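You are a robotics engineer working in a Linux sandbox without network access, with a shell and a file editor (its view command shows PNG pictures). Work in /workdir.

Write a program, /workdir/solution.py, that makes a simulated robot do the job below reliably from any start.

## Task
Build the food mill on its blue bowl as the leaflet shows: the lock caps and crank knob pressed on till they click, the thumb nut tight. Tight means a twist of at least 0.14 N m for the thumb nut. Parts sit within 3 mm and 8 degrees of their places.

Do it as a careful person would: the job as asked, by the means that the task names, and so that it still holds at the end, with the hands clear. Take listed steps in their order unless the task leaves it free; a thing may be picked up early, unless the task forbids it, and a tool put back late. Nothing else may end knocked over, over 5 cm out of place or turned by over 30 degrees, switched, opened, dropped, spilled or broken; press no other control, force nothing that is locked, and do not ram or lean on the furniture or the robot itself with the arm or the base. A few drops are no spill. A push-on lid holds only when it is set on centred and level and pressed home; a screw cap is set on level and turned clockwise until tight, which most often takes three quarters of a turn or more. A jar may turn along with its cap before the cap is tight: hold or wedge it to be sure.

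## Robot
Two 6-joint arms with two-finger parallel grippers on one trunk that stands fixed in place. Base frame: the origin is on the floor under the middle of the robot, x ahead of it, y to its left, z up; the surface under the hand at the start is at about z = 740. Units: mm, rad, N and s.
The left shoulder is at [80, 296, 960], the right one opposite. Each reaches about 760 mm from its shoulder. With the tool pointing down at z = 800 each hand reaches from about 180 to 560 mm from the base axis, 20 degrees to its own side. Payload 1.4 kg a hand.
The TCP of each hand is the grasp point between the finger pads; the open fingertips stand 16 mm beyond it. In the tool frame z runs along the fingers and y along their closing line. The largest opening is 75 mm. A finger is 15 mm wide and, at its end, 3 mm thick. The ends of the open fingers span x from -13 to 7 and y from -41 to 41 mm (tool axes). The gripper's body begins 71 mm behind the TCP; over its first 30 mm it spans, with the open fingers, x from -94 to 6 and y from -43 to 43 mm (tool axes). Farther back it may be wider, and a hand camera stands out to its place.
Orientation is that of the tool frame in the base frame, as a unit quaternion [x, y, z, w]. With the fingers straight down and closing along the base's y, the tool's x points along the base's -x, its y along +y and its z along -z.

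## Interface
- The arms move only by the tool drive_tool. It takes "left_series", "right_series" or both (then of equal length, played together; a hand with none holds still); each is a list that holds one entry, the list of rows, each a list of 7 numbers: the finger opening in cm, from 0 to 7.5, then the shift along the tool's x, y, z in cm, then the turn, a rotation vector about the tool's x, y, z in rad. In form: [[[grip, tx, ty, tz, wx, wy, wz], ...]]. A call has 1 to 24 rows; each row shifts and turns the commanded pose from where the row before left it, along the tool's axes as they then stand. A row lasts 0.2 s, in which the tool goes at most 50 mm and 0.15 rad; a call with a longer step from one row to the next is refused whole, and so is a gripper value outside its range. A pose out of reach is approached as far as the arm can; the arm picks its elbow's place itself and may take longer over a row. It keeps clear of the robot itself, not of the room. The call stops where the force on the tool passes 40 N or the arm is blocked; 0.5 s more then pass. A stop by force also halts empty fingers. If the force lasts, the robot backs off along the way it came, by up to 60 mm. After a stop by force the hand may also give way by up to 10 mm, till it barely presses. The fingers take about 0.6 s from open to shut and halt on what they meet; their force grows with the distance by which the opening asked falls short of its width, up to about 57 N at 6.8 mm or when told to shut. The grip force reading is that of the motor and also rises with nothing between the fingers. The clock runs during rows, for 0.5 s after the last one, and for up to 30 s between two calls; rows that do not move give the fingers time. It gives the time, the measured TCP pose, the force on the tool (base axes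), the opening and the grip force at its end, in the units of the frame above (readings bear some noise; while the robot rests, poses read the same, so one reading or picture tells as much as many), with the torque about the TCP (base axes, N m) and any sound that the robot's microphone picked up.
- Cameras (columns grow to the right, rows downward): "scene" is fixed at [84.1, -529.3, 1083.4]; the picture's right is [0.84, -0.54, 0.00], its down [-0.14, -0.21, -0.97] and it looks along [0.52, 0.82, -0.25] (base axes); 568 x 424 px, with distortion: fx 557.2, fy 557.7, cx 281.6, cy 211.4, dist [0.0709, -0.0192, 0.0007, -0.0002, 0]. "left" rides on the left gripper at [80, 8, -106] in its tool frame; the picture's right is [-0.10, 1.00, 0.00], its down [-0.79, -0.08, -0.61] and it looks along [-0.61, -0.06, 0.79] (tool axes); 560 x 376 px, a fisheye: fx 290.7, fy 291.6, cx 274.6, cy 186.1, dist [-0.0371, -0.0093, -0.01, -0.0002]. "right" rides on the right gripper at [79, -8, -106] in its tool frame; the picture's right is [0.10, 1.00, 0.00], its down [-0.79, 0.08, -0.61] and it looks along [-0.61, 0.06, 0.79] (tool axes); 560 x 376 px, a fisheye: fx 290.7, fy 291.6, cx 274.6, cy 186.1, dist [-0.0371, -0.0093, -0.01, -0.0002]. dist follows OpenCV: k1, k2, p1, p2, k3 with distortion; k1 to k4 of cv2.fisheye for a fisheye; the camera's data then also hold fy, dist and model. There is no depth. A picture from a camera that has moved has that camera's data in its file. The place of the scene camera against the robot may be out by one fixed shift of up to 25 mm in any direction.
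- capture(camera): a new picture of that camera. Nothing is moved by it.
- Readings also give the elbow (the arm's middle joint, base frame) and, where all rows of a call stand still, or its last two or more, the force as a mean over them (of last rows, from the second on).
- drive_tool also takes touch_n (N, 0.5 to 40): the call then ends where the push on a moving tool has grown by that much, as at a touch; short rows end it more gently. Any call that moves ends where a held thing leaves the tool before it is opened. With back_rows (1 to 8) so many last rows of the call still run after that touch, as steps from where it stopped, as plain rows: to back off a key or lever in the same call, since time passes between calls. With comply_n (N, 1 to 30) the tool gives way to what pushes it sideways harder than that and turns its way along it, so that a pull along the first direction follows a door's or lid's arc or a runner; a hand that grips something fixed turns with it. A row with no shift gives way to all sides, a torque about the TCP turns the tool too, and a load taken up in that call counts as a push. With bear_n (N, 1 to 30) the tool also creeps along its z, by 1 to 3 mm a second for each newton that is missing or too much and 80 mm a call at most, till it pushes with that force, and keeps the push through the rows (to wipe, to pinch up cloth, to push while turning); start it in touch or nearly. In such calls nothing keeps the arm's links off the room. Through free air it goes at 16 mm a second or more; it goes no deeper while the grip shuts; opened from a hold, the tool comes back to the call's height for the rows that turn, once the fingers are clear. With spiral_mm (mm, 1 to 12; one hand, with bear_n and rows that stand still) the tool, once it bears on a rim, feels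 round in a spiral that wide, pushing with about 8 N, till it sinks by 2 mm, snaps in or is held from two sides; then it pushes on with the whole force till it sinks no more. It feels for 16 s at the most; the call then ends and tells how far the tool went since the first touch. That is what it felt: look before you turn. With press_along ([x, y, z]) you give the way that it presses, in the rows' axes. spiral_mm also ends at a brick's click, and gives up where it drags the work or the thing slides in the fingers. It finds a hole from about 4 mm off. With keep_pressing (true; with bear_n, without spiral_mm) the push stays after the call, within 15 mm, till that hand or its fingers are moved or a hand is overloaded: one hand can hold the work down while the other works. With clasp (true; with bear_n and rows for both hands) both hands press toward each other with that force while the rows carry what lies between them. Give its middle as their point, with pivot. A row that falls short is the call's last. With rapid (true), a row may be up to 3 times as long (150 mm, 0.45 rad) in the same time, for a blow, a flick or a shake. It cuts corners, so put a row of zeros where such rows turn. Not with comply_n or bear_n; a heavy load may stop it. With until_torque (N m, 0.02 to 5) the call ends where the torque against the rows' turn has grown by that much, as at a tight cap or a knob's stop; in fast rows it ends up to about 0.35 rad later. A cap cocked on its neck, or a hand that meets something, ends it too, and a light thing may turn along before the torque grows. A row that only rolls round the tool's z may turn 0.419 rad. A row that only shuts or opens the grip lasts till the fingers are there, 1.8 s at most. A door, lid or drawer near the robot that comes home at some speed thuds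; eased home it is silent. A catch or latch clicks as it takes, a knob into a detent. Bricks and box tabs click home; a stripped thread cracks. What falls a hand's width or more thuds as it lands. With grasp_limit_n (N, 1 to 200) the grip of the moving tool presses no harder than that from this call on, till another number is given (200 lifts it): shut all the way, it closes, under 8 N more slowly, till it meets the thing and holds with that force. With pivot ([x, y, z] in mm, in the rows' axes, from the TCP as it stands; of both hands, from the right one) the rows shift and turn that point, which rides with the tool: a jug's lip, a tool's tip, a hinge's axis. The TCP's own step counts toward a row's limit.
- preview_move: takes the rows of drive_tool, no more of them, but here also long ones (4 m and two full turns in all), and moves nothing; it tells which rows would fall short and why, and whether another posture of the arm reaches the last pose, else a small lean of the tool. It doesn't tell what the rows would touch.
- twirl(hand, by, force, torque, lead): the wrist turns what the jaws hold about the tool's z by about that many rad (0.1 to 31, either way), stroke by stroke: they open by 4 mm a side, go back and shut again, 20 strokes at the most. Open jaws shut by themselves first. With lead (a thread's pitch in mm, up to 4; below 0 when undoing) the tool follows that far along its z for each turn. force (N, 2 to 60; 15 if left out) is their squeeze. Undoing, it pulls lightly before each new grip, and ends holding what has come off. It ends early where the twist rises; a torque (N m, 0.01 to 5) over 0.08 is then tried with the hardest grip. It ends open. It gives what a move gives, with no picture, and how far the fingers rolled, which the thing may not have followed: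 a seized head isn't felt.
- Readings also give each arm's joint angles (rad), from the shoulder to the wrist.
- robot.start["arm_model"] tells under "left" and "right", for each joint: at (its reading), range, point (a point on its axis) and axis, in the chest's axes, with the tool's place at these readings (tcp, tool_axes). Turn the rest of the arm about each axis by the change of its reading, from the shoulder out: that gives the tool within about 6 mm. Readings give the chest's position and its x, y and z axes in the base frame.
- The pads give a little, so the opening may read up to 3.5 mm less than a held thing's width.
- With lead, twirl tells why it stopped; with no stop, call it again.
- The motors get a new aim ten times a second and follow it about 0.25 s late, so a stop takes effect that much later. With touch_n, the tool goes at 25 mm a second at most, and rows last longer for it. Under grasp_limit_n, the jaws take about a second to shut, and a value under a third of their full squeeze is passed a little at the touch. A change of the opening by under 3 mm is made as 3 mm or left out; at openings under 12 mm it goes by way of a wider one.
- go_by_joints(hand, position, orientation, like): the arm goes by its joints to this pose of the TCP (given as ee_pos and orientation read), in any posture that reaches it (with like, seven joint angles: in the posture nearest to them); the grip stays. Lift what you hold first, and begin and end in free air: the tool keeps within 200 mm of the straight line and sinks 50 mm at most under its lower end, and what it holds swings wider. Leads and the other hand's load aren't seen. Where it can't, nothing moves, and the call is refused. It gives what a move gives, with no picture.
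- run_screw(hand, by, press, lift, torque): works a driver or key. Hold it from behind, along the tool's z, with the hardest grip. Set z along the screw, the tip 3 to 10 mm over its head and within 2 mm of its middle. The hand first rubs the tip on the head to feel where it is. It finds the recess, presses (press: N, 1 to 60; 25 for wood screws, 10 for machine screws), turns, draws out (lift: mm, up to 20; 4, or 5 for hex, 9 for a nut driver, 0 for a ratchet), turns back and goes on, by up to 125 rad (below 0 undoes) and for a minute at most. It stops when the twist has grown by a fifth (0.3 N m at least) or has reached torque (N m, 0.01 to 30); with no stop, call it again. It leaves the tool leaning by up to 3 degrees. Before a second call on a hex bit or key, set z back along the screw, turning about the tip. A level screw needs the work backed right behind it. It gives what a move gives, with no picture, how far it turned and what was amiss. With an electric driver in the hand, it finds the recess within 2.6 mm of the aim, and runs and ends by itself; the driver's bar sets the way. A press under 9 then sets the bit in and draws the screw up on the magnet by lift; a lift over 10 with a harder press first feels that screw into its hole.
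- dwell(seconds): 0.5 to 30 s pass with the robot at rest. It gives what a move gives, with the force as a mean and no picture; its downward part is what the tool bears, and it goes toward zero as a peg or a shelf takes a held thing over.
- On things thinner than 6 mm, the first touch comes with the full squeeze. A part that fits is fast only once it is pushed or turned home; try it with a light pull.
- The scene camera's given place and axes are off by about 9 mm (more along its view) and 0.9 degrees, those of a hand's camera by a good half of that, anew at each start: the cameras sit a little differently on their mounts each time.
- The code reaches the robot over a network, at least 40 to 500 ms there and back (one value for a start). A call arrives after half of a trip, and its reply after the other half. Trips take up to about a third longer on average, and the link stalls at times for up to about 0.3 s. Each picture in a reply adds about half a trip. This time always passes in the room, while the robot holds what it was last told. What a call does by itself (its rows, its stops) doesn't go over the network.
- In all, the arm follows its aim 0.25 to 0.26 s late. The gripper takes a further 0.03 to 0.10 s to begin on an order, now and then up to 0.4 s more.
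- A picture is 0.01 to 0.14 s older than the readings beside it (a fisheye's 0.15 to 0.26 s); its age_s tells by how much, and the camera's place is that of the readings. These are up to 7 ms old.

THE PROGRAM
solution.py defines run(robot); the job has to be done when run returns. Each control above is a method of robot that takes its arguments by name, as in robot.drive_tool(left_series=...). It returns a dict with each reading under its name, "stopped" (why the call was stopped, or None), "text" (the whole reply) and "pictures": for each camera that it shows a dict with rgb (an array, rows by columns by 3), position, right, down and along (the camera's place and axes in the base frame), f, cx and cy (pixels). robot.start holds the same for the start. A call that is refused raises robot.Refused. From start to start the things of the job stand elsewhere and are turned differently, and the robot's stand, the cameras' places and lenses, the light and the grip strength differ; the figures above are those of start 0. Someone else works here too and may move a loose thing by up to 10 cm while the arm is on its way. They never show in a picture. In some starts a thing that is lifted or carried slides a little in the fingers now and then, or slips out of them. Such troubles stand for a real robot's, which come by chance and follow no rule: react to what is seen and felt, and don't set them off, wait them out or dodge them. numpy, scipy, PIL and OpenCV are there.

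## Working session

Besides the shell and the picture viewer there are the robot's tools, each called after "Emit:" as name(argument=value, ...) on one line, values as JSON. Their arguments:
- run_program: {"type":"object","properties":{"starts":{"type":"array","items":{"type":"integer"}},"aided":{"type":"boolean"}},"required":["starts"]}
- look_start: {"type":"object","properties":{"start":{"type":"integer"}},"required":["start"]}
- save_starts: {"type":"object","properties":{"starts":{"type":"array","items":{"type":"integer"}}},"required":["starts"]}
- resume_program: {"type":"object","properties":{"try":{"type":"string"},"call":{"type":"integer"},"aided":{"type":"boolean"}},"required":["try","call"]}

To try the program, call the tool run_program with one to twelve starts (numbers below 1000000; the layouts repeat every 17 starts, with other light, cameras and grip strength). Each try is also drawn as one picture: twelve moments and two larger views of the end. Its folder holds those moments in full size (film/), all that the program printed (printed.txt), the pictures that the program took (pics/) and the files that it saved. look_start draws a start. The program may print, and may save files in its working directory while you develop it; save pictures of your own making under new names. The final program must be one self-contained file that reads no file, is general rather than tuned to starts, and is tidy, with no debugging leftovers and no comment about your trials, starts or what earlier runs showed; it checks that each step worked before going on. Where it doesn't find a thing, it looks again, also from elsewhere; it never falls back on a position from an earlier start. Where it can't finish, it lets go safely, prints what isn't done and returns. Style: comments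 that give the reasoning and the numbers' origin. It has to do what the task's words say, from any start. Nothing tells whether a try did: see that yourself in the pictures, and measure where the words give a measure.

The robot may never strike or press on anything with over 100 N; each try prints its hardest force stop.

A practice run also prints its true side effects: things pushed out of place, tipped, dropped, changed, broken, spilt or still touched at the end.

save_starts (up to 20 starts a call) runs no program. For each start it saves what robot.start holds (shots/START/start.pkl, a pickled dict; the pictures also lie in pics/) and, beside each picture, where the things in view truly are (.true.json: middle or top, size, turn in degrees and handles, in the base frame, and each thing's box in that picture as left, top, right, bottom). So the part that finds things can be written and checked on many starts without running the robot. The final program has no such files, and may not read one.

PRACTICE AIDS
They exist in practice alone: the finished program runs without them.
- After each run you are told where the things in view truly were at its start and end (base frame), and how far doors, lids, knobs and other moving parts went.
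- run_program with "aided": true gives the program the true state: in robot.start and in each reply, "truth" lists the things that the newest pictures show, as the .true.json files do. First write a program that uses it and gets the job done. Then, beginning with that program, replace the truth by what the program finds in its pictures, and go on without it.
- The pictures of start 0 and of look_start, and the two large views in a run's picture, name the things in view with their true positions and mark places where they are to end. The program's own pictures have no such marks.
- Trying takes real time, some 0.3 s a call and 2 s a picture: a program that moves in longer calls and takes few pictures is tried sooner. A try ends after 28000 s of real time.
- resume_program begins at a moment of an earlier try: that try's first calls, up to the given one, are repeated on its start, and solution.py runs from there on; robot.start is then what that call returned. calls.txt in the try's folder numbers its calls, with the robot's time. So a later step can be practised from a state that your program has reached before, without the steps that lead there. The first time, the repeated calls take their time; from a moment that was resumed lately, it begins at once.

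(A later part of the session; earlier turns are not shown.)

```bash
cd /workdir; cat src/f_belief.py src/g_hand.py
```

```text
# ----------------------------------------------------------------------------------------------
# The estimate: one Kalman filter over the arms' errors, the cameras' mounts and every part's
# pose. Each picture of a part thus also calibrates the arm that took it.
# ----------------------------------------------------------------------------------------------

class Belief:
    def __init__(self):
        self.nodes, self.P = [], np.zeros((0, 0))

    def add(self, node, covariance):
        """Gives the node its slots in the state."""
        node.slots = len(self.P) + np.arange(len(covariance))
        self.P = block_diag(self.P, covariance)
        self.nodes.append(node)

    def snapshot(self):
        return self.P.copy(), [dict(vars(node)) for node in self.nodes]

    def restore(self, snapshot):
        self.P = snapshot[0].copy()
        for node, fields in zip(self.nodes, snapshot[1]):
            vars(node).update(fields)

    def between(self, a, b, states=None):
        """Pose of b in a's frame (None is the base frame), and how a twist of it in its own
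        frame varies with the state."""
        Ta, Ja = (np.eye(4), 0) if a is None else a.locate(len(self.P), states)
        Tb, Jb = b.locate(len(self.P), states)
        return inv(Ta) @ Tb, adjoint(inv(Tb)) @ (Jb - Ja)

    def spread(self, a, b, states=None):
        G = self.between(a, b, states)[1]
        return G @ self.P @ G.T

    def update(self, a, b, pose, information, pull=np.zeros(6), states=None):
        """Takes in that b lies at 'pose' in a's frame: an iterated Kalman step on the cost
        e'He/2 + pull'e of the twist e from that pose."""
        moved = np.zeros(len(self.P))
        for _ in range(4):
            now, G = self.between(a, b, states)
            PG = self.P @ G.T
            gain = PG @ np.linalg.inv(np.eye(6) + information @ G @ PG)
            step = -gain @ (information @ (twist_of(inv(pose) @ now) - G @ moved) + pull) - moved
            moved += step
            for node in self.nodes:
                node.nudge(step[node.slots])
            if norm(G @ step * (1, 1, 1, 100, 100, 100)) < 1:
                break
        self.P -= gain @ information @ PG.T
        self.P = (self.P + self.P.T) / 2

    def start_over(self, prior, pictures):
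        """Weighs many measurements together, which is truer than one by one where the estimate
        moves far on the way. 'prior' gives the deviations from what was thought before them, and
        its covariance; 'pictures' lists (hand, states, [(node, pose, information, pull)])."""
        for _ in range(4):
            deviation, P = prior()
            H = np.linalg.inv(P)
            g = H @ deviation
            for hand, states, measured in pictures:
                own, slack = np.zeros_like(H), hand.slots[18:]
                own[slack, slack], slope = hand.SLACK ** -2, np.zeros_like(g)
                for node, pose, information, pull in measured:
                    now, G = self.between(hand.camera, node, states)
                    own += G.T @ information @ G
                    slope += G.T @ (information @ twist_of(inv(pose) @ now) + pull)
                # Each picture has a slack of its own.
                share = own[:, slack] @ np.linalg.inv(own[np.ix_(slack, slack)])
                H, g = H + own - share @ own[slack], g + slope - share @ slope[slack]
            self.P = np.linalg.inv((H + H.T) / 2)
            for node in self.nodes:
                node.nudge(-self.P[node.slots] @ g)

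    def assume(self, a, b, pose, spread, about=np.eye(4)):
        """Takes in what contact implies. The spread is given in the frame 'about' (within b's);
        an endless one leaves that freedom open."""
        A = adjoint(inv(about)) / np.asarray(spread, float)[:, None]
        self.update(a, b, pose, A.T @ A)

    def loosen(self, thing, spread, about=None):
        """Admits that a thing may have moved; 'about' is the frame (in the base) of the spread."""
        A = np.eye(6) if about is None else adjoint(inv(thing.pose) @ about)
        self.P[np.ix_(thing.slots, thing.slots)] += A @ np.diag(np.square(spread)) @ A.T

    def put(self, thing, parent, pose, spread):
        """Starts a thing's estimate afresh, at a pose in the base frame."""
        thing.parent, thing.known = parent, True
        thing.local = pose if parent is None else inv(parent.pose) @ pose
        self.P[thing.slots] = self.P[:, thing.slots] = 0
        self.P[thing.slots, thing.slots] = np.square(spread)

    def attach(self, thing, parent):
        """From now on the thing moves with the parent (a hand, a part, or None)."""
        thing.local, G = self.between(parent, thing)
        thing.parent = parent
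        self.P[thing.slots] = G @ self.P
        self.P[:, thing.slots] = self.P @ G.T


class Thing:
    """A rigid thing whose pose is kept in the frame of what carries it."""

    def __init__(self, belief, name, shape, spread=np.ones(6), parent=None, local=None):
        self.name, self.shape, self.parent, self.known = name, shape, parent, local is not None
        self.local = np.eye(4) if local is None else local
        belief.add(self, np.diag(np.square(spread)))

    def nudge(self, twist):
        self.local = self.local @ pose_of(twist)

    def locate(self, n, states):
        T, J = (np.eye(4), np.zeros((6, n))) if self.parent is None else self.parent.locate(n, states)
        T = T @ self.local
        J[:, self.slots] = adjoint(T)
        return T, J

    def pose_at(self, states):
        return self.local if self.parent is None else self.parent.pose_at(states) @ self.local

    @property
    def pose(self):
        return self.pose_at(None)

    @property
    def middle(self):
        return apply(self.pose, self.shape.middle)


class Tool:
    """A gripper's true frame: its reading, corrected by the arm's 18 errors and by a slack. That
    is a small twist for what those errors don't explain, and the play in the two joints that no
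    weight preloads. It fades as the arm moves on."""

    LOOSE = [0, 4]
    PLAY = np.array([0.175, 0.11]) * DEG        # to either side; measured by rocking them before a camera
    SLACK = np.concatenate([spreads(0.4, 0.08), 0.7 * PLAY])

    def __init__(self, belief, chain):
        self.belief, self.chain = belief, chain
        self.errors, self.slack_at = np.zeros(26), np.zeros(6)
        self.state, self.cache = None, (None, None)
        self.prior = block_diag(chain.prior(), np.diag(self.SLACK ** 2))
        belief.add(self, self.prior)

    def nudge(self, step):
        self.errors, self.cache = self.errors + step, (None, None)

    def carry_slack(self, q):
        """Brings the slack to these readings. A link stands still until its motor has crossed the play."""
        step, play = q - self.slack_at, self.errors[24:]
        standing = play - step[self.LOOSE]
        play = np.clip(standing, np.minimum(play, -self.PLAY), np.maximum(play, self.PLAY))
        fade = math.exp(-norm(step) / 0.4)
        keep = fade * np.concatenate([np.ones(6), np.exp(-np.abs(standing - play) / self.PLAY)])
        slots, P = self.slots[18:], self.belief.P
        P[slots] *= keep[:, None]
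        P[:, slots] *= keep
        P[slots, slots] += (1 - keep ** 2) * self.SLACK ** 2
        self.nudge(np.concatenate([self.errors[:18], fade * self.errors[18:24], fade * play]) - self.errors)
        self.slack_at = q

    def correction(self, q):
        errors = self.errors[:18].copy()
        errors[self.LOOSE] += self.errors[24:]
        return self.chain.correction(q, errors)

    def corrected(self, states):
        state = self.state if states is None else states[self]
        if self.cache[0] is not state:
            fix, J = self.correction(state.q)
            T = fix @ state.read @ pose_of(self.errors[18:24])
            self.cache = state, (T, np.hstack([J, adjoint(T), J[:, self.LOOSE]]))
        return self.cache[1]

    def locate(self, n, states):
        J = np.zeros((6, n))
        T, J[:, self.slots] = self.corrected(states)
        return T, J

    def pose_at(self, states):
        return self.corrected(states)[0]

    @property
    def pose(self):
        return self.pose_at(None)

    def pose_for(self, q):
        """The true pose at these joint readings."""
        return self.correction(q)[0] @ self.chain.pose(q) @ pose_of(self.errors[18:24])

    def joints_for(self, T, near=None):
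        """The joint readings at which the tool truly has the pose T, or None."""
        q = self.chain.solve(T, self.chain.guess(T) if near is None else near)
        for _ in range(3):
            if q is not None:
                q = self.chain.solve(inv(self.correction(q)[0]) @ T @ inv(pose_of(self.errors[18:24])), q)
        return q


# ----------------------------------------------------------------------------------------------
# Moving. Poses given to a hand are true poses; it works out the readings that belong to them.
# ----------------------------------------------------------------------------------------------

class Setback(Exception):
    """A step didn't go as planned; the text says what was seen or felt."""


class Reading:
    def __init__(self, read, q, opening):
        self.read, self.q, self.opening = read, q, opening


def camera_pose(picture):
    u, _, vt = np.linalg.svd(np.array([picture['right'], picture['down'], picture['along']]).T)
    return frame(u @ vt, picture['position'])


def aimed(heading, pitch):
    """The tool pointing down, then leaned forward by pitch and turned to the heading. The
    fingers close across the heading, and the camera is behind them."""
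    return rot_z(heading) @ rot_y(-pitch) @ np.diag([-1.0, 1.0, -1.0])


def raised(T, by):
    return shift(z=by) @ T


class Hand(Tool):
    ROW_MM, ROW_RAD = 36.0, 0.12    # safely under a row's limits of 50 mm and 0.15 rad
    # At rest in free air, friction keeps each joint within about this much of its aim.
    LAG = np.array([0.3, 0.7, 0.8, 1.0, 0.9, 1.0]) * DEG

    # N m per rad of each joint, measured by pushing on the table.
    STIFFNESS = np.array([220, 450, 300, 25, 20, 15])
    MOUNT = spreads((3.2, 3.2, 6.0), 0.4)       # the camera is off by "a good half" of 9 mm and 0.9 degrees
    SAG = 0.3                       # mm per N that the readings sink while the tool itself bears
    GIRTH = 44.0                    # the links stand out this far from their axes

    def __init__(self, cell, side):
        start = cell.robot.start
        super().__init__(cell.belief, Chain(start['arm_model'][side], np.array(start['chest position'])))
        self.cell, self.side = cell, side
        self.load, self.held_width, self.taken_from = None, 0.0, None
        self.halted, self.bound_for = None, []
        self.take_in(start)
        self.aim, self.grip = self.state.q, self.state.opening
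        self.given_mount = inv(self.state.read) @ camera_pose(start['pictures'][side])
        self.camera = Thing(cell.belief, 'camera', None, self.MOUNT, self, self.given_mount)

    def take_in(self, reply):
        key = self.side + '_'
        if key + 'ee_pos' in reply:
            self.set_reading(frame(quaternion_matrix(reply[key + 'orientation']), reply[key + 'ee_pos']),
                             np.array(reply[key + 'joint angles'])[JOINTS], reply[key + 'opening'])
            self.force = np.array(reply.get(key + 'mean force', reply[key + 'wrist_force']))
            self.torque = np.array(reply[key + 'torque'])

    def set_reading(self, read, near, opening):
        q = self.chain.solve(read, near)
        self.state = Reading(read, near if q is None else q, opening)
        self.carry_slack(self.state.q)

    def heading_to(self, point):
        return math.atan2(point[1] - self.chain.foot[1], point[0] - self.chain.foot[0])

    def reach(self, T, near=None, margin=1.0):
        """Joint readings for the pose, if they keep the joints off their limits and the arm off
        the wall. Plans ask for the whole margin, so that corrections have some left."""
        q = self.joints_for(T, near)
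        if self.chain.room(q) < 3 * DEG * margin:
            return None
        return q if self.chain.forward(q)[1][2:, 1].max() < self.cell.wall - self.GIRTH - 8 * margin else None

    def divide(self, q0, q1):
        """Postures from q0 (left out) to q1 that lie at most a row apart."""
        n = 1
        while True:
            path = [q0 + (q1 - q0) * (i / n) for i in range(n + 1)]
            poses = [self.chain.pose(q) for q in path]
            steps = np.array([twist_of(inv(a) @ b) for a, b in zip(poses, poses[1:])])
            longest = max(norm(steps[:, :3]).max() / self.ROW_MM, norm(steps[:, 3:]).max() / self.ROW_RAD)
            if longest <= 1:
                return path[1:]
            n = max(n + 1, math.ceil(n * longest))

    def series(self, path):
        grip = float(np.clip(self.grip, 0, 75)) / 10
        poses = [self.chain.pose(q) for q in [self.aim, *path]]
        return {self.side + '_series': [[[grip] + (twist_of(inv(a) @ b) * (0.1, 0.1, 0.1, 1, 1, 1)).round(6).tolist()
                                         for a, b in zip(poses, poses[1:])]]}

    def allowed(self, path):
        """Whether the robot finds the path clear of its own stand and other arm."""
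        some = path[::-math.ceil(len(path) / 24)][::-1]
        return 'every row' in self.cell.call('preview_move', **self.series(some))['text']

    def drive(self, path, wait=0, **options):
        """Moves the aim through the postures, then stands for 'wait' rows, in which the
        joints creep closer to it. A stop leaves the aim where the arm is."""
        path = list(path)
        path = [q for a, b in zip([self.aim] + path, path) for q in self.divide(a, b)]
        path += [path[-1] if path else self.aim] * wait
        for chunk in np.array_split(np.array(path), math.ceil(len(path) / 24)):
            reply = self.cell.call('drive_tool', **self.series(chunk), **options)
            self.aim = chunk[-1]
            self.halted = reply['stopped'] or ('out of reach' in reply['text'] and 'out of reach')
            if self.halted:
                self.aim = self.state.q
                break

    def follow(self, path, wait=2):
        """A move through free air, which nothing should stop."""
        self.drive(path, wait)
        if self.halted:
            raise Setback(f'the {self.side} arm was stopped: {self.halted}')
        if wait > 1:
            self.aim = self.state.q + np.clip(self.aim - self.state.q, -self.LAG, self.LAG)

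    def straight(self, T, step=FREE):
        """Postures along the straight line to T, the last one at T."""
        q = self.state.q
        T0 = self.pose_for(q)
        turn, way = turn_of(T0[:3, :3].T @ T[:3, :3]), T[:3, 3] - T0[:3, 3]
        n = max(1, math.ceil(max(norm(way) / step, norm(turn) / (0.8 * self.ROW_RAD))))
        path = []
        for i in range(1, n + 1):
            q = self.reach(frame(T0[:3, :3] @ rot(turn * i / n), T0[:3, 3] + way * i / n), q, 0.1)
            if q is None:
                raise Setback(f'a pose is out of the {self.side} arm\'s reach')
            path.append(q)
        return path

    def arc(self, pose_at, a0, a1, step=6 * DEG):
        """Postures for the poses that a function gives from one angle (left out) to another."""
        q, path = self.state.q, []
        for a in np.linspace(a0, a1, 1 + max(1, math.ceil(abs(a1 - a0) / step)))[1:]:
            q = self.reach(pose_at(a), q, 0.1)
            if q is None:
                raise Setback(f'a turn is out of the {self.side} arm\'s reach')
            path.append(q)
        return path

    def keeping_lag(self, path):
        """The aims for a short path: joints that go on keep their lead, so nothing jumps."""
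        return [q + self.aim - self.state.q for q in path]

    def line(self, T, step=20.0, wait=2):
        self.follow(self.keeping_lag(self.straight(T, step)), wait)

    def miss(self, T, point=(0, 0, 0)):
        """How far a point of the tool's frame is from where the pose T would have it."""
        return apply(T, point) - apply(self.pose, point)

    def settle(self, T, point=(0, 0, 0), within=0.7, tries=5):
        """Corrects for friction until the point is there. A joint that breaks loose overshoots,
        so only part of the error is asked for each time."""
        for _ in range(tries):
            miss = self.miss(T, point)
            askew = norm(turn_of(T[:3, :3] @ self.pose[:3, :3].T))
            if norm(miss[:2]) < within and abs(miss[2]) < 1.5 * within and askew < 1.0 * DEG:
                return True
            # The wrist's joints stick the most, so they are left alone while they are near enough.
            step = self.straight(T if askew > 1.0 * DEG else shift(*miss) @ self.pose)[-1] - self.state.q
            if abs(step[0]) > 0.03 * DEG:
                step[0] += np.sign(step[0]) * max(0, self.PLAY[0] + np.sign(step[0]) * self.errors[24])
            self.follow([self.aim + 0.7 * step])
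        return False

    def pushing(self, q, force, point=(0, 0, 10)):
        """The aim with which the soft joints, held at q, exert a force at a point of the tool."""
        T, points, axes = self.chain.forward(q)
        return q + (np.cross((apply(T, point) - points) / 1000, force) * axes).sum(1) / self.STIFFNESS

    def set_grip(self, opening, **options):
        """Works the fingers, and lets them come to rest."""
        self.grip = opening
        self.drive([], 1, **options)
        self.drive([], 1)

    def emptied(self):
        return self.state.opening < 0.5 * self.held_width

    def photograph(self):
        """A picture is older than its readings, so it counts only if the arm has stood still."""
        for _ in range(3):
            before = self.state.read
            picture = self.cell.call('capture', camera=self.side)['pictures'][self.side]
            # The camera's place is given with more digits than the tool's.
            self.set_reading(camera_pose(picture) @ inv(self.given_mount), self.state.q, self.state.opening)
            if norm(self.state.read[:3, 3] - before[:3, 3]) < 0.4:
                break
        return View(picture, self, {hand: hand.state for hand in self.cell.hands})
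```

```bash
cd /workdir; cat src/h_cell.py
```

```text
# ----------------------------------------------------------------------------------------------
# The work cell: both hands, the parts, and what must be kept clear of.
# ----------------------------------------------------------------------------------------------

PARTS = ['bowl', 'hopper', 'disc', 'rotor', 'spring', 'collar', 'bridge', 'cap', 'cap', 'crank', 'nut', 'knob']
NEAREST_WALL = 365.0                # until it is seen: the left shoulder itself needs this much room


class Cell:
    def __init__(self, robot):
        self.robot, self.belief = robot, Belief()
        self.left, self.right = self.hands = Hand(self, 'left'), Hand(self, 'right')
        self.parts = [Thing(self.belief, name, SHAPES[name]) for name in PARTS]
        self.clutter = []           # (shape, pose) of other things on the table
        self.front, self.wall = 200.0, NEAREST_WALL       # the table's near and left edges
        self.clicks = 0

    def call(self, control, **arguments):
        try:
            reply = getattr(self.robot, control)(**arguments)
        except self.robot.Refused as refusal:
            raise Setback(f'the robot refused a call: {refusal}') from refusal
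        for hand in self.hands:
            hand.take_in(reply)
        self.clicks += any(sound in str(reply.get('heard')) for sound in ('snap', 'click'))
        return reply

    def other(self, hand):
        return self.right if hand is self.left else self.left

    def part(self, name):
        return next(p for p in self.parts if p.name == name)

    def on_table(self, X, margin):
        wall = self.wall if self.wall > NEAREST_WALL else FREE
        return (X[..., 0] > self.front + margin) & (X[..., 1] < wall - margin)

    # ---- measuring

    def screens(self, view, but=()):
        """All shapes that may hide something, in the camera's frame."""
        into = inv(view.hand.camera.pose_at(view.states))
        found = [(p.shape, into @ p.pose_at(view.states)) for p in self.parts if p.known and p not in but]
        for hand, state in view.states.items():
            found += gripper_shapes(into @ hand.pose_at(view.states), state.opening)
        return found

    def take_fit(self, view, node, fit):
        self.belief.update(view.hand.camera, node, *fit.evidence(), view.states)

    def overlay(self, view, part):
        """The part's edges where the view should show them."""
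        pose = inv(view.hand.camera.pose_at(view.states)) @ part.pose_at(view.states)
        return Fit(view, part.shape, pose, self.screens(view, [part]))

    def fit(self, view, node, shape, screens, doubt=0.0):
        pose, G = self.belief.between(view.hand.camera, node, view.states)
        fit = Fit(view, shape, pose, screens)
        return fit.refine(G @ self.belief.P @ G.T + fit.floor() + doubt ** 2 * np.diag([1, 1, 1, 0, 0, 0]))

    def measure_fingers(self, view):
        fit = self.fit(view, view.hand, FingerOutline(view.states[view.hand].opening), [])
        if fit.match > 0.6:
            self.take_fit(view, view.hand, fit)
        return fit

    def measure(self, view, things, least=0.45, doubt=0.0):
        """Fits the things in turn and takes in the good fits; gives all the fits. With 'doubt',
        one that fits badly is sought that many mm farther off."""
        for hand, state in view.states.items():
            hand.carry_slack(state.q)
        fits = {}
        for thing in things:
            screens = self.screens(view, [thing])
            fit = self.fit(view, thing, thing.shape, screens)
            if doubt and fit.match < 0.6 and fit.seen > 0.3 and thing is not view.hand.load:
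                wider = self.fit(view, thing, thing.shape, screens, doubt)
                if wider.match > max(0.6, fit.match + 0.12):
                    fit = wider
                    self.admit_surprise(view.hand, thing, doubt)
            fit.good = fit.match > least and fit.seen > 0.12 and len(fit.X) > 15
            if fit.good:
                self.take_fit(view, thing, fit)
            fits[thing] = fit
        return fits

    def admit_surprise(self, hand, thing, mm):
        """The thing is farther off than the estimate allows: it has moved, or the arm is misjudged."""
        self.belief.P[hand.slots[18:21], hand.slots[18:21]] += (mm / 2) ** 2
        while isinstance(thing.parent, Thing):
            thing = thing.parent
        if thing.parent is None:
            self.belief.loosen(thing, spreads((mm, mm, 0), 0), shift(*thing.middle))

    def calibrate(self, views):
        """Fits the parts on the table in all the views once more, and starts the estimate over."""
        def prior():
            deviation, P = np.zeros(len(self.belief.P)), np.zeros_like(self.belief.P)
            for hand in self.hands:
                slots = np.concatenate([hand.slots, hand.camera.slots])
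                deviation[slots] = np.concatenate([hand.errors, twist_of(inv(hand.given_mount) @ hand.camera.local)])
                P[np.ix_(slots, slots)] = block_diag(hand.prior, np.diag(hand.MOUNT ** 2))
            for part in self.parts:
                A = adjoint(inv(part.pose) @ shift(*part.middle)) * spreads((30, 30, 0.15), (0.1, 0.1, 8))
                P[np.ix_(part.slots, part.slots)] = A @ A.T
            return deviation, P

        pictures = []
        for view in views:
            fits = {p: self.fit(view, p, p.shape, self.screens(view, [p]), 2.0) for p in self.parts if p.known}
            fits = {p: fit for p, fit in fits.items() if fit.match > 0.65 and fit.seen > 0.5 and fit.scale < 1.8}
            fingers = self.fit(view, view.hand, FingerOutline(view.states[view.hand].opening), [])
            if fingers.match > 0.6:
                fits[view.hand] = fingers
            pictures.append((view.hand, view.states, [(node, *fit.evidence()) for node, fit in fits.items()]))
        for hand in self.hands:
            hand.nudge(-hand.errors * (np.arange(26) >= 18))
        self.belief.start_over(prior, pictures)

    def look(self, hand, things=()):
        """Takes a picture and measures the things. The large parts nearby that stand still go
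        first: they tell where the camera is."""
        view = hand.photograph()
        eye = hand.camera.pose
        marks = [p for p in self.parts if p.known and p not in things and p.shape.radius > 30
                 and (p.parent is None or isinstance(p.parent, Thing) and p.name in ('hopper', 'bridge'))
                 and norm(p.middle - eye[:3, 3]) < 400 and angle_between(p.middle - eye[:3, 3], eye[:3, 2]) < 55 * DEG]
        view.fits = self.measure(view, marks, 0.55, 4.0)
        view.fits.update(self.measure(view, things, 0.45, 4.0))
        return view

    # ---- keeping clear

    def obstacles(self, but, hand=None):
        """Shapes in the way, with the inverse of their poses; for a hand, the other one too,
        where it is and where it is bound for."""
        found = [(p.shape, p.pose) for p in self.parts if p.known and p is not but]
        if hand is not None:
            other = self.other(hand)
            for T in [other.pose] + other.bound_for:
                found += gripper_shapes(T, other.state.opening) + [(BODY, T)]
        return [(shape, inv(pose)) for shape, pose in found + self.clutter]

    def clearance(self, T, opening, obstacles, load=None, enough=25.0, table=True):
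        """Least distance of a gripper at T, and of the points 'load' in its frame, from the room."""
        cloud = gripper_cloud(opening) if load is None else np.vstack([gripper_cloud(opening), load])
        least = enough
        for points, radius in [(cloud, 0.0)] + HAND_BALLS:
            X = apply(T, points)
            least = min(least, self.wall - X[:, 1].max() - radius)
            if table or radius:
                least = min(least, X[:, 2].min() - TABLE - radius)
            centre = X.mean(0)
            size = norm(X - centre).max() + radius
            for shape, into in obstacles:
                if norm(apply(into, centre) - shape.middle) < size + shape.radius + least:
                    least = min(least, shape.clearance(apply(into, X), least + radius) - radius)
        return least

    def load_points(self, hand):
        return None if hand.load is None else apply(hand.load.local, hand.load.shape.points)

    def travel(self, hand, T, grip=None, wait=2):
        """Goes to T: directly by the joints if that is clear, else over the lowest clear height."""
        goal = hand.reach(T)
        if goal is None:
            raise Setback(f'a pose is out of the {hand.side} arm\'s reach')
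        obstacles, load, start = self.obstacles(hand.load, hand), self.load_points(hand), hand.pose
        opening = max(hand.state.opening, grip or 0)
        ends = [self.clearance(P, opening, obstacles, load) for P in (start, T)]
        best = None
        for height in (0, 790, 820, 850, 880, 910, 940, 970):
            stations = [hand.state.q] + [self.above(hand, P, height) for P in (start, T) if P[2, 3] < height - 5] + [goal]
            if any(q is None for q in stations):
                continue
            path = [q for a, b in zip(stations, stations[1:]) for q in hand.divide(a, b)]
            spare = 25.0
            for q in path[:-1]:
                P = hand.pose_for(q)
                # Under way the joints trail by up to 15 mm; near the ends, the ends' room must do.
                wanted = min([18.0] + [end - 2 + 0.15 * norm(P[:3, 3] - E[:3, 3]) for end, E in zip(ends, (start, T))])
                spare = min(spare, self.clearance(P, opening, obstacles, load) - wanted)
                if best is not None and spare < best[0]:
                    break
            if (best is None or spare > best[0]) and hand.allowed(path):
                best = spare, stations
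                if spare >= 0:
                    break
        if best is None or best[0] < -12:
            raise Setback(f'no clear way for the {hand.side} arm')
        if grip is not None:
            hand.grip = grip
        hand.follow(best[1][1:], wait)

    def above(self, hand, T, height):
        """A posture over T at that height, drawn in toward the arm's foot as far as its reach asks."""
        inward = unit((hand.chain.foot - T[:3, 3]) * (1, 1, 0))
        for back in (0, 25, 50, 80, 120):
            q = hand.reach(shift(*(inward * back + UP * (height - T[2, 3]))) @ T)
            if q is not None:
                return q
        return None

    def park(self, hand):
        """Out of the other arm's way, high in front of its own shoulder."""
        T = frame(aimed(0, 10 * DEG), (330, 290 if hand is self.left else -310, 930))
        if norm(hand.miss(T)) > 30:
            self.travel(hand, T, wait=0)

    def go_see(self, hand, point, distance, pitch, grip=None, heading=None):
        """Brings the point into the free part of the picture, 22 degrees off the tool's z, with
        the tool leaned as near to 'pitch' as reach and room allow."""
        heading = hand.heading_to(point) if heading is None else heading
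        obstacles, load = self.obstacles(hand.load, hand), self.load_points(hand)
        options = itertools.product((0, 8, -8, 16, 24, 32, 40, 50), (0, 15, -15, 30, -30), (0, 40, 80))
        for lean, aside, farther in sorted(options, key=lambda o: abs(o[0]) + 0.8 * abs(o[1]) + 0.4 * o[2]):
            R = aimed(heading + aside * DEG, pitch + lean * DEG)
            sight = R @ rot_y(-22 * DEG) @ UP
            T = frame(R, point - (distance + farther) * sight - R @ hand.camera.local[:3, 3])
            q = hand.reach(T)
            if q is not None and self.clearance(T, grip or hand.grip, obstacles, load) > 20 and hand.allowed([q]):
                return self.travel(hand, T, grip)
        raise Setback(f'the {hand.side} arm finds no place to look from')
```

```bash
cd /workdir; cat src/i_find.py
```

```text
# ----------------------------------------------------------------------------------------------
# Finding things. Colour, mapped onto the table, suggests where a part may be; its edges decide.
# ----------------------------------------------------------------------------------------------

# Each part's colour against the table's, so that neither light nor camera matters: bounds on the
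# logarithms of brightness, of red over green, and of yellow over blue.
GREY = ((-0.8, 2), (-0.2, 0.02), (-0.35, -0.055))
GOLD = ((-1.5, 2), (-0.05, 0.34), (0.3, 1.5))
ANY = (-9, 9)
TINTS = {'bowl': (ANY, (-0.8, -0.2), (-1.2, -0.35)), 'bridge': (ANY, (0.42, 1.4), (0, 0.8)),
         'hopper': GREY, 'disc': GREY, 'crank': GREY, 'rotor': GREY, 'nut': GOLD, 'collar': GOLD,
         'knob': ((-2, -0.15), (0.07, 0.38), (0.04, 0.4)), 'cap': ((-3, -0.8), (-0.3, 0.08), (-0.35, 0.1)),
         'spring': ((-1.3, -0.25), (-0.3, 0.04), (-0.35, -0.035)),
         'table': ((-0.65, 0.4), (-0.055, 0.055), (-0.06, 0.1)), 'shade': ((-3, -0.15), ANY, ANY)}
SOFTNESS = np.array([0.06, 0.012, 0.015], np.float32)
# The wall's place isn't known at first, so the overview keeps the left arm inside its shoulder.
OVERVIEW = [(340, 280), (560, 280), (560, 110), (340, 110), (340, -170), (580, -150), (560, 30), (340, 30)]
MAP_STEP = 2.5
MAP_X, MAP_Y = np.arange(190, 800, MAP_STEP), np.arange(-380, 640, MAP_STEP)


def map_points(z, every=1):
    x, y = np.meshgrid(MAP_X[::every], MAP_Y[::every], indexing='ij')
    return np.stack([x, y, np.full(x.shape, TABLE + z)], -1).astype(np.float32)


def draw(mask, shape, to_pixels):
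    for solid in shape.solids:
        cv2.fillConvexPoly(mask, cv2.convexHull(np.round(to_pixels(solid.hull_points())).astype(np.int32)), 1)
    return mask


def grown(mask, by):
    return cv2.dilate(mask, cv2.getStructuringElement(cv2.MORPH_ELLIPSE, (2 * by + 1, 2 * by + 1)))


def tint_of(light):
    red, green, blue = np.moveaxis(np.log(light + 0.003) / 2, -1, 0)
    return np.stack([(red + green + blue) / 3, red - green, (red + green) / 2 - blue], -1)


class Clutter:
    """Whatever else stands on the table, as a grid of distances."""

    def __init__(self, occupied, step):
        self.step, self.gaps = step, ndimage.distance_transform_edt(~occupied) * step - step / 2
        self.corner = np.array([MAP_X[0], MAP_Y[0], TABLE + step / 2])
        self.middle, self.radius = self.corner, FREE

    def clearance(self, X, enough):
        return min(enough, ndimage.map_coordinates(self.gaps, ((X - self.corner) / self.step).T, order=1, cval=enough).min())


class Finder:
    def __init__(self, cell):
        self.cell, self.belief = cell, cell.belief
        self.table_tints = {}

    # ---- maps of the table

    def open_pixels(self, view):
        """1 where a pixel shows neither a gripper nor a part that is accounted for."""
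        mask = np.zeros(view.rgb.shape[:2], np.uint8)
        for shape, pose in self.cell.screens(view):
            if apply(pose, shape.points)[:, 2].min() > 0:
                draw(mask, shape, lambda X: view.pixel(apply(pose, X)))
        return 1 - grown(mask, 4).astype(np.float32)

    def maps(self, views, names, grids):
        """For each grid of points: how much they look like each of the names, as a mean over the
        views in which near ones count more; and how well the points were seen (0 to 1)."""
        totals = [0] * len(grids)
        for view in views:
            layers = np.dstack([self.likeness(view, name) for name in names] + [np.ones_like(view.light[..., 0])])
            layers *= self.open_pixels(view)[..., None]
            for i, X in enumerate(grids):
                x = apply(inv(view.hand.camera.pose_at(view.states)), X)
                uv = view.pixel(x)
                totals[i] += view.sample(layers, uv) * (view.inside(uv) * np.minimum(300 / norm(x), 1) ** 4)[..., None]
        return [(t[..., :-1] / np.maximum(t[..., -1:], 1e-6), np.minimum(t[..., -1] / 0.15, 1)) for t in totals]

    def table_tint(self, views):
        """The usual colour in a stretch that is table wherever the robot stands."""
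        X = map_points(0, 4)
        X = X[(np.abs(X[..., 0] - 480) < 140) & (np.abs(X[..., 1] - 100) < 280)]
        samples = []
        for view in views:
            uv = view.pixel(apply(inv(view.hand.camera.pose_at(view.states)), X))
            u, v = uv[view.inside(uv)].astype(int).T
            samples.append(tint_of(view.light[v, u])[self.open_pixels(view)[v, u] > 0])
        return np.median(np.vstack(samples), 0)

    def tints(self, view):
        """The picture's colours against those of the bare table around each pixel."""
        if view.tints is None:
            tints = tint_of(view.light) - self.table_tints[view.hand]
            bare = self.open_pixels(view) * np.exp(-0.5 * ((tints / (0.7, 0.03, 0.035)) ** 2).sum(2))
            layers = np.dstack([tints * bare[..., None], bare]).astype(np.float32)
            local = cv2.GaussianBlur(layers, (0, 0), 14) + 0.03 * layers.mean((0, 1)) + (0, 0, 0, 1e-6)
            view.tints = (tints - local[..., :3] / local[..., 3:]).astype(np.float32)
        return view.tints

    def likeness(self, view, name):
        low, high = np.array(TINTS[name], np.float32).T
        within = np.minimum(self.tints(view) - low, high - self.tints(view)) / SOFTNESS
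        return (0.5 + 0.5 * np.tanh(within.min(2) / 2))

    def measure_table(self, views):
        """Finds the table's near edge, where its colour ends, and its left edge: a dark gap
        right in front of the wall."""
        (likeness, seen), = self.maps(views, ('table', 'shade'), [map_points(0)])
        middle = np.abs(MAP_Y - 100) < 200
        bare = (likeness[..., 0] * seen)[:, middle].sum(1) / (seen[:, middle].sum(1) + 1)
        self.cell.front = MAP_X[(bare < 0.5) & (MAP_X < 400)].max(initial=MAP_X[0]) + MAP_STEP
        rows = (MAP_X > self.cell.front + 10) & (MAP_X < 620)
        shade = (likeness[..., 1] * seen)[rows].sum(0) / (seen[rows].sum(0) + 10)
        line = np.convolve(shade, [1 / 4] * 4 + [-1 / 4] * 4, 'same') * (MAP_Y > NEAREST_WALL) * (MAP_Y < 625)
        if line.max() > 0.25:
            self.cell.wall = MAP_Y[line.argmax()]

    def map_clutter(self, views):
        """Marks as taken the space that no view sees through to the table, up to 60 mm high."""
        grids = [map_points(z, 2) for z in np.arange(2.5, 60, 5)]
        maps = self.maps(views, ['table'], grids)
        taken = np.stack([(likeness[..., 0] < 0.12) & (seen > 0.9) for likeness, seen in maps], -1)
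        taken = np.logical_and.accumulate(taken, -1) & self.cell.on_table(grids[0], 10)[..., None]
        taken = ndimage.binary_opening(taken, np.ones((3, 3, 1)))
        for part in self.cell.parts:
            if part.known:      # its shadow is no obstacle
                taken[norm(grids[0] - part.middle * (1, 1, 0) - TABLE * UP) < min(part.shape.spread + 14, 75)] = False
        self.cell.clutter = [(Clutter(np.pad(taken, ((0, 0), (0, 0), (0, 6))), 2 * MAP_STEP), np.eye(4))]

    # ---- parts

    def suggestions(self, name, rest, views, around, reach):
        """Poses at which the part's footprint has its colour, with bare table around it."""
        shape = SHAPES[name]
        points = apply(rest, shape.points)
        widest = points[norm(points[:, :2]) > 0.9 * norm(points[:, :2]).max(), 2].max()
        X = map_points(widest)
        (likeness, seen), = self.maps(views, (name, 'table'), [X])
        layers = np.dstack([likeness * seen[..., None], seen]).astype(np.float32)
        half = int(norm(points[:, :2]).max() / MAP_STEP) + 6
        oblong = lies(rest) or name in ('bridge', 'crank')
        yaws = np.arange(0, math.pi, min(20 * DEG, 8 / shape.radius)) if oblong else [0.0]
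        scores = []
        for yaw in yaws:
            T = frame(rot_z(yaw)) @ rest
            inside = draw(np.zeros((2 * half + 1,) * 2, np.uint8), shape, lambda P: apply(T, P)[:, 1::-1] / MAP_STEP + half)
            ring = grown(inside, 5) - grown(inside, 2)
            a, b = (cv2.filter2D(layers, -1, (k / k.sum()).astype(np.float32)) for k in (inside, ring))
            scores.append(a[..., 0] / np.maximum(a[..., 2], 0.6) * (b[..., 1] + 0.05) / (b[..., 2] + 0.1))
        score = np.max(scores, 0) * (norm(X[..., :2] - around) < reach) * self.cell.on_table(X, -8)
        found = []
        while len(found) < 4 and score.max() > max([0.2] + [0.6 * s for s, _ in found]):
            i = np.unravel_index(score.argmax(), score.shape)
            found.append((score[i], frame(rot_z(yaws[np.argmax([s[i] for s in scores])]), (*X[i][:2], TABLE)) @ rest))
            score[norm(X - X[i]) < shape.spread + 12] = 0
        return found

    def lay(self, part, pose, mm, degrees):
        """Takes the part to rest on the table about there."""
        self.belief.put(part, None, pose, np.full(6, 1e-3))
        self.belief.loosen(part, spreads((mm, mm, 0.15), (0.1, 0.1, degrees)), shift(*apply(pose, part.shape.middle)))

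    def plain_views(self, part, views):
        """The views that show most of the part, best first."""
        fits = [(self.cell.overlay(view, part), view) for view in views]
        return [view for fit, view in sorted(fits, key=lambda f: -f[0].seen ** 2 / f[0].scale)
                if fit.seen > 0.55 and fit.scale < 1.7]

    def best_turn(self, part, views, turns, pivot=(0, 0, 0)):
        """Which of the turns about its z fits the part best, and the score of each."""
        scores = np.zeros(len(turns))
        for view in views:
            pose, screens = self.belief.between(view.hand.camera, part, view.states)[0], self.cell.screens(view, [part])
            for i, turn in enumerate(turns):
                fit = Fit(view, part.shape, pose @ turning(pivot, turn), screens)
                if len(fit.X) > 10:
                    uv, normals, _ = fit.project()
                    scores[i] += view.edge_score(uv, normals)
        return turns[scores.argmax()], scores

    def judge(self, part, pose, views):
        """Takes the part to be at the pose, and gives how well its edges then agree with the views."""
        before = self.belief.snapshot()
        self.lay(part, pose, 3 + 0.06 * part.shape.radius, 8)
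        views = self.plain_views(part, views)[:3]
        if part.name in ('hopper', 'rotor') and views:
            # Their colour shows only the middle; the ears and blades then tell the turn.
            for view in views:
                self.cell.measure(view, [part])
            pose = part.pose @ frame(rot_z(self.best_turn(part, views, np.arange(0, math.pi, 6 * DEG))[0]))
            self.belief.restore(before)
            self.lay(part, pose, 3, 8)
        matches = [self.cell.measure(view, [part])[part].match for view in views]
        return (sum(matches) + 0.25) / (len(matches) + 0.5)

    def find(self, part, views, around=(0, 0), reach=FREE, rests=None):
        """Looks for the part in the views; gives whether it was found."""
        part.known = False
        before, best = self.belief.snapshot(), (0.0, None)
        for rest in rests or [lying(part.name) if part.name == 'knob' else standing(part.name)]:
            for colour, pose in self.suggestions(part.name, rest, views, around, reach):
                middle = apply(pose, part.shape.middle)
                for turn in (0, math.pi) if part.name == 'crank' else (0,):
                    match = self.judge(part, turning(middle, turn) @ pose, views)
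                    if match > 0.66 and colour > (0.47 if part.name == 'cap' else 0.3) and match + colour > best[0]:
                        best = match + colour, self.belief.snapshot()
                    self.belief.restore(before)
        if best[1]:
            self.belief.restore(best[1])
        return part.known

    def find_all(self, views):
        """Looks for each missing part, the plainest first: they calibrate the views for the rest."""
        for _ in range(2):
            for name in ('bowl', 'bridge', 'disc', 'hopper', 'rotor', 'nut', 'collar', 'knob', 'crank', 'cap', 'spring'):
                if name == 'hopper':
                    self.measure_table(views)
                for part in self.cell.parts:
                    if part.name == name and not part.known:
                        self.find(part, views)

    # ---- going to look

    def sweep(self, points, distance=310):
        """Pictures of the table about the points, each taken by the nearer arm."""
        cell, views = self.cell, []
        for x, y in points:
            hand = cell.left if y > 70 else cell.right
            cell.park(cell.other(hand))
            try:
                # Two openings in turn show where the camera sits on the gripper.
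                cell.go_see(hand, np.array([x, y, TABLE]), distance, (10 if x > 450 else -5) * DEG, 40 if hand.grip > 60 else 75)
            except Setback:
                continue
            views.append(hand.photograph())
            cell.measure_fingers(views[-1])
        return views

    def outskirts(self):
        y = max(self.cell.wall - 100, 300)
        return [(350, y), (500, y), (640, 330), (660, 100), (680, -120), (420, -260)]

    def survey(self):
        """Finds the table's edges, the parts, and what else stands about."""
        views = self.sweep(OVERVIEW)
        for hand in self.cell.hands:
            self.table_tints[hand] = self.table_tint([view for view in views if view.hand is hand])
        self.find_all(views)
        for points in (self.outskirts()[:2], self.outskirts()[2:]):
            if not all(part.known for part in self.cell.parts):
                views += self.sweep(points)
                self.find_all(views)
        self.cell.calibrate(views)
        self.map_clutter(views)

    def search(self, part, rests=None):
        """Looks for a part that isn't where it was: nearby first, then all over the table."""
        x, y = part.middle[:2]
        nearby = [(x, y), (x + 60, y + 50), (x - 50, y - 50)] if part.known else []
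        views = self.sweep(nearby, 270)
        if views and self.find(part, views, (x, y), 170, rests):
            return
        for points in (OVERVIEW, self.outskirts()):
            views += self.sweep(points)
            if self.find(part, views, rests=rests):
                return
        raise Setback(f'the {part.name} is nowhere to be seen')

    def confirm(self, hand, part):
        """Looks at a loose part and its neighbours from close by; gives whether it is still there."""
        cell = self.cell
        cell.go_see(hand, part.middle, 230, 15 * DEG, 75)
        near = [p for p in cell.parts if p.known and p.parent is None and p is not part and norm(p.middle - part.middle) < 170]
        self.belief.loosen(part, spreads((1.5, 1.5, 0), (0, 0, 2)), shift(*part.middle))
        view = cell.look(hand, sorted(near, key=lambda p: -p.shape.radius) + [part])
        for thing in near:
            fit = view.fits[thing]
            if fit.seen > 0.7 and fit.match < 0.35 and not any(p.parent is thing for p in cell.parts):
                before = self.belief.snapshot()
                if not self.find(thing, [view], thing.middle[:2], 130):
                    self.belief.restore(before)
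        return view.fits[part].match > 0.55

    def orient(self, hand, part):
        """Tells which end of a lying part has the bore: from the front it shows as a dark spot."""
        axis, heading = math.atan2(part.pose[1, 2], part.pose[0, 2]), hand.heading_to(part.middle)
        for aside in (0.7, 1.0, 0.4):
            self.cell.go_see(hand, part.middle, 210, 25 * DEG, 75, heading + aside * wrap(axis - heading, math.pi))
            view = self.cell.look(hand, [part])
            T = view.fits[part].pose
            eye, height = inv(T)[:3, 3], part.shape.height
            end = height * (eye[2] > height / 2)
            if view.fits[part].good and abs(unit(eye - end * UP)[2]) > 0.42:
                core, face = (view.sample(view.light, view.pixel(apply(T, np.vstack(
                    [sample_circle(0, 0, end, r, 1)[0] for r in radii])))[None]).mean() for radii in ((1, 2.2), (6.3, 7.3)))
                # A bore gives under 0.15 of the face's light, a closed end over 0.55.
                if (core < 0.35 * face) != (end == 0):
                    self.lay(part, turning(part.middle, math.pi) @ part.pose, 1.5, 3)
                    self.cell.measure(view, [part])
                return
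        raise Setback(f'the ends of the {part.name} can\'t be told apart')
```

```bash
cd /workdir; cat src/j_carry.py
```

```text
# ----------------------------------------------------------------------------------------------
# Taking a part up and putting it down.
# ----------------------------------------------------------------------------------------------

ROUND = [i * 15 * DEG for i in range(24)]
# The turns about its axis that leave a part the same for the fingers.
TURNS = {'hopper': [0, math.pi], 'bridge': [0, math.pi], 'crank': [0]}
# Width between the fingers, height of the fingertips over the foot, and top of the gripped wall.
PINCH = {'disc': (11, 11, 28), 'rotor': (11, 52, 77), 'spring': (15, 7, 20), 'collar': (22, 2, 10),
         'bridge': (22, 2, 10), 'cap': (16.5, 5, 16.5), 'crank': (22.5, 2, 10), 'nut': (26.5, 11, 21.5),
         'knob': (22, 14, 31.5)}
PADS = shift(z=10)                  # the middle of a pinch, in the tool's frame
AWKWARD = 22                        # beyond this strain, a part is first moved to a better place


class Hold:
    """A way to hold a part: the tool's pose in the part's frame."""

    def __init__(self, tool, width, cost, slant=np.zeros(3)):
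        self.tool, self.width, self.cost = tool, width, cost
        self.slant = slant          # sideways part of the way in, for each mm of its height

    def turned(self, turn):
        R = rot_z(turn)
        return Hold(frame(R) @ self.tool, self.width, self.cost, R @ self.slant)

    def at(self, pose, back=0.0):
        """The tool's pose for a part's pose, drawn back along the way in."""
        return raised(pose @ shift(*self.slant * back) @ self.tool, back)


def pinch(pitch, tips, top):
    """The tool's pose for gripping an upright wall on the z axis. The fingers' lowest corner is
    at the height 'tips', and the middle of the pads meets the middle of the wall they cover."""
    R = aimed(0, pitch)
    z = tips - min((R @ (x, 0, 16))[2] for x in (FINGER_FRONT, FINGER_SECTIONS[0][1]))
    covered = min(top - tips, 24)
    pad = R @ (-0.15 * covered, 0, 16 - covered / 2)
    return frame(R, (-pad[0], 0, z))


def holds_for(name, pose):
    if lies(pose):
        # Taken with the tool leaned back, it stands upright once the tool leans forward.
        width, along = 2 * SHAPES[name].spread, 0.1 * SHAPES[name].height
        return [Hold(inv(lying(name)) @ frame(rot_z(heading), (along, 0, 0)) @ pinch(p * DEG, 2, width), width, cost)
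                for p, cost in ((-30, 0), (-22, 1), (-14, 2), (0, 3), (12, 2), (22, 1), (35, 2)) for heading in (0, math.pi)]
    # Leaned by 22 degrees, a finger is symmetric about the vertical and needs the least room.
    pitches = [(p * DEG, abs(p - 22) / 8) for p in (22, 30, 12, 38, 46, 0)]
    if name == 'hopper':
        # By the wall, which leans out by 21 degrees and is 57 mm from the axis 14 mm under the rim.
        found = []
        for bearing, side, (pitch, cost) in itertools.product(range(45, 136, 15), (1, -1), pitches[:4]):
            wall = frame(rot_z((bearing - 90 * side) * DEG)) @ frame(rot_x(-side * 21 * DEG), (0, side * 55.7, 55))
            found.append(Hold(wall @ pinch(pitch, -12, 14), 3.5, cost + abs(bearing - 90) / 45,
                              wall[:3, 2] / wall[2, 2] - UP))
        return found
    width, tips, top = PINCH[name]
    bearings = (0, 20, -20, 180, 160, 200) if name == 'crank' else (0,)
    return [Hold(frame(rot_z(b * DEG)) @ pinch(pitch, tips, top), width, cost + abs(wrap(b, 180)) / 20)
            for pitch, cost in pitches for b in bearings]


class Porter:
    """Plans holds and carries them out."""

    def __init__(self, cell, finder):
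        self.cell, self.belief, self.finder = cell, cell.belief, finder

    # ---- planning

    def strain(self, hand, hold, pose, obstacles, spare, back):
        """How awkward it is to hold a part at that pose with the fingers 'spare' mm open, and to
        come or go by 'back' mm; endless if it can't be done."""
        T = hold.at(pose)
        q = hand.reach(T)
        if q is None:
            return FREE
        room = min(hand.chain.room(q), hand.chain.room(hand.reach(hold.at(pose, back), q)))
        if room < 0:
            return FREE
        gap = min(self.cell.clearance(hold.at(pose, b), hold.width + spare, obstacles, enough=12, table=False)
                  for b in (0, 12, 30))
        if gap < 1.5:
            return FREE
        return 0.5 * (12 - gap) + 0.4 * max(0, 12 - room / DEG) + abs(q[5]) + abs(q[4] - math.pi / 2)

    def easiest(self, hand, hold, name, poses, obstacles, spare, back):
        """The least strain over the poses and the part's turns: (strain, turned hold, pose)."""
        best = FREE, None, None
        for pose, turn in itertools.product(poses, [0] if lies(poses[0]) else TURNS.get(name, ROUND)):
            option = hold.turned(turn)
            T = option.at(pose)
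            aside = abs(wrap(yaw_of(T @ frame(rot_z(math.pi / 2))) - math.pi / 2 - hand.heading_to(T[:3, 3])))
            if aside < 110 * DEG and aside < best[0]:
                strain = self.strain(hand, option, pose, obstacles, spare, back)
                if strain < best[0]:
                    best = strain, option, pose
        return best

    def plan(self, hand, part, start, goals, rise):
        """The easiest way from the start pose to one of the goals: (cost, hold at the start,
        the part's pose at the goal for that same hold), or None."""
        others = self.cell.obstacles(part)
        best = None
        for hold in sorted(holds_for(part.name, start), key=lambda h: h.cost):
            if best and hold.cost > best[0]:
                break
            there, taken, _ = self.easiest(hand, hold, part.name, [start], others + [(part.shape, inv(start))], 20, 45)
            if there == FREE:
                continue
            here, given, goal = self.easiest(hand, hold, part.name, goals, others, 8, rise)
            if here < FREE and (best is None or hold.cost + there + here < best[0]):
                best = hold.cost + there + here, taken, given.at(goal) @ inv(taken.tool)
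        return best

    def free_spots(self, part):
        """Places on the table that both arms reach, with room for the part and the fingers."""
        others = self.cell.obstacles(part)
        spots = []
        for x, y in itertools.product(range(300, 521, 20), range(-100, 201, 20)):
            column = np.array([(x, y, TABLE + z) for z in (3, 15, 30, 60)], float)
            gap = min(shape.clearance(apply(into, column), 150) for shape, into in others) - part.shape.spread
            if gap > 12 and self.cell.on_table(column[0], part.shape.spread + 15):
                spots.append((math.hypot(x - 390, y - 70) / 30 + max(0, 45 - gap) / 4, x, y))
        return [shift(x, y, TABLE) for _, x, y in sorted(spots)]

    # ---- holding

    def pick(self, hand, part, hold):
        cell = self.cell
        span = min(hold.width + 24, 75)
        cell.travel(hand, hold.at(part.pose, 45), max(span, 45))
        for back in (14, 1):
            if not cell.look(hand, [part]).fits[part].good:
                raise Setback(f'the {part.name} is not where it was seen')
            hand.grip = span
            hand.line(hold.at(part.pose, back), step=6 + back)
        hand.settle(hold.at(part.pose), (0, 0, 12), within=1.0)
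        hand.set_grip(0, grasp_limit_n=200)
        # The pads give, so the opening reads up to 3.5 mm short of the width.
        if not max(hold.width - 4.5, 1.5) < hand.state.opening < hold.width + 2.5:
            raise Setback(f'the fingers closed to {hand.state.opening} mm on the {part.name}')
        self.belief.attach(part, hand)
        hand.load, hand.held_width, hand.taken_from = part, hand.state.opening, part.pose
        # The pads centre the part and square it up; along them it stays where it was.
        self.belief.loosen(part, spreads((0.4, 2, 0.4), (3, 1, 3)), hand.pose @ PADS)
        self.belief.assume(hand, part, inv(hold.tool), spreads((FREE, 0.3, FREE), (1, FREE, 1)), hold.tool @ PADS)
        hand.line(raised(hand.pose, 35))
        self.check_load(hand)

    def check_load(self, hand, things=()):
        """Measures how the part lies in the fingers by now, and the things too."""
        part = hand.load
        if hand.emptied():
            raise Setback(f'the {part.name} has slipped out of the fingers')
        self.belief.loosen(part, spreads((0.7, 0.05, 0.7), (0.2, 2, 0.2)), hand.pose @ PADS)
        before = self.belief.snapshot()
        view = self.cell.look(hand, [*things, part])
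        if view.fits[part].match < 0.6:
            first = self.belief.snapshot()
            self.belief.restore(before)
            self.belief.loosen(part, spreads((4, 0.2, 4), (0.5, 10, 0.5)), hand.pose @ PADS)
            if self.cell.measure(view, [*things, part])[part].match < view.fits[part].match + 0.05:
                self.belief.restore(first)
                if not view.fits[part].good:
                    raise Setback(f'the {part.name} can\'t be made out in the fingers')
        return view

    def tool_for(self, hand, pose):
        """The tool's pose that gives the held part this pose."""
        return pose @ inv(hand.load.local)

    def hover(self, hand, pose, within):
        """Brings the held part's foot there."""
        T = self.tool_for(hand, pose)
        hand.line(T, 12)
        hand.settle(T, hand.load.local[:3, 3], within)

    def lower(self, hand, pose):
        """Lowers the held part toward the pose until it bears on something, and gives how high
        over the pose that is. In free air friction changes the force read by up to 3 N."""
        def height():
            return hand.load.pose[2, 3] - pose[2, 3]

        free, planned, level = hand.force[2], hand.straight(self.tool_for(hand, raised(pose, height())))[-1], height()
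        while level > -9 and hand.force[2] < free + 4:
            level -= 3
            q = hand.straight(self.tool_for(hand, raised(pose, level)))[-1]
            hand.drive([hand.aim + q - planned + 0.6 * (planned - hand.state.q)], 2)
            planned = q
            if hand.halted:
                raise Setback(f'lowering the {hand.load.name} was stopped: {hand.halted}')
        return height() + hand.SAG * (hand.force[2] - free)

    def let_go(self, hand, parent, spare=10, back=40):
        part = hand.load
        hand.aim = hand.state.q
        self.belief.attach(part, parent)
        hand.load = None
        hand.set_grip(hand.state.opening + spare)
        hand.line(raised(hand.pose, back))

    def set_down(self, hand, pose):
        part = hand.load
        self.cell.travel(hand, self.tool_for(hand, raised(pose, 30)))
        self.check_load(hand)
        self.hover(hand, raised(pose, 5), 1.5)
        self.lower(hand, pose)
        self.let_go(hand, None, 14)
        self.belief.loosen(part, spreads(2, 3))
        self.belief.assume(None, part, pose, spreads((FREE, FREE, 0.15), (0.1, 0.1, FREE)), frame(pose[:3, :3].T))
        self.cell.look(hand, [part])

    # ---- fetching

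    def locate(self, part):
        """Makes sure where a loose part is just now."""
        cell = self.cell
        if part.known:
            hand = cell.left if part.middle[1] > -20 else cell.right
            cell.park(cell.other(hand))
            if not self.finder.confirm(hand, part):
                self.finder.search(part)
        else:
            self.finder.search(part)
        if lies(part.pose):
            hand = cell.left if part.middle[1] > -20 else cell.right
            cell.park(cell.other(hand))
            self.finder.orient(hand, part)

    def fetch(self, part, goals, rise):
        """Gets the part into the left hand, held so that it can go to one of the goals; gives
        that goal."""
        left, right = self.cell.hands
        self.locate(part)
        plan = self.plan(left, part, part.pose, goals, rise)
        if plan is None or plan[0] > AWKWARD:
            if self.bring_near(part, goals, rise):
                plan = self.plan(left, part, part.pose, goals, rise)
        if plan is None:
            raise Setback(f'there is no way to hold the {part.name}')
        self.cell.park(right)
        self.pick(left, part, plan[1])
        return plan[2]

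    def bring_near(self, part, goals, rise):
        """Moves the part to where the left hand can take it well; gives whether there was a way."""
        cell = self.cell
        rest = lying(part.name) if lies(part.pose) else standing(part.name)
        yaws = ROUND[::2] if part.name in TURNS or lies(part.pose) else [0]
        for spot in self.free_spots(part)[:6]:
            poses = [spot @ frame(rot_z(a)) @ rest for a in yaws]
            poses = [p for p in poses if (self.plan(cell.left, part, p, goals, rise) or [FREE])[0] < AWKWARD]
            plans = [(self.plan(hand, part, part.pose, poses, 35), hand) for hand in cell.hands if poses]
            plans = [p for p in plans if p[0]]
            if plans:
                (_, hold, pose), hand = min(plans, key=lambda p: p[0][0])
                cell.park(cell.other(hand))
                self.pick(hand, part, hold)
                self.set_down(hand, pose)
                return True
        return False
```

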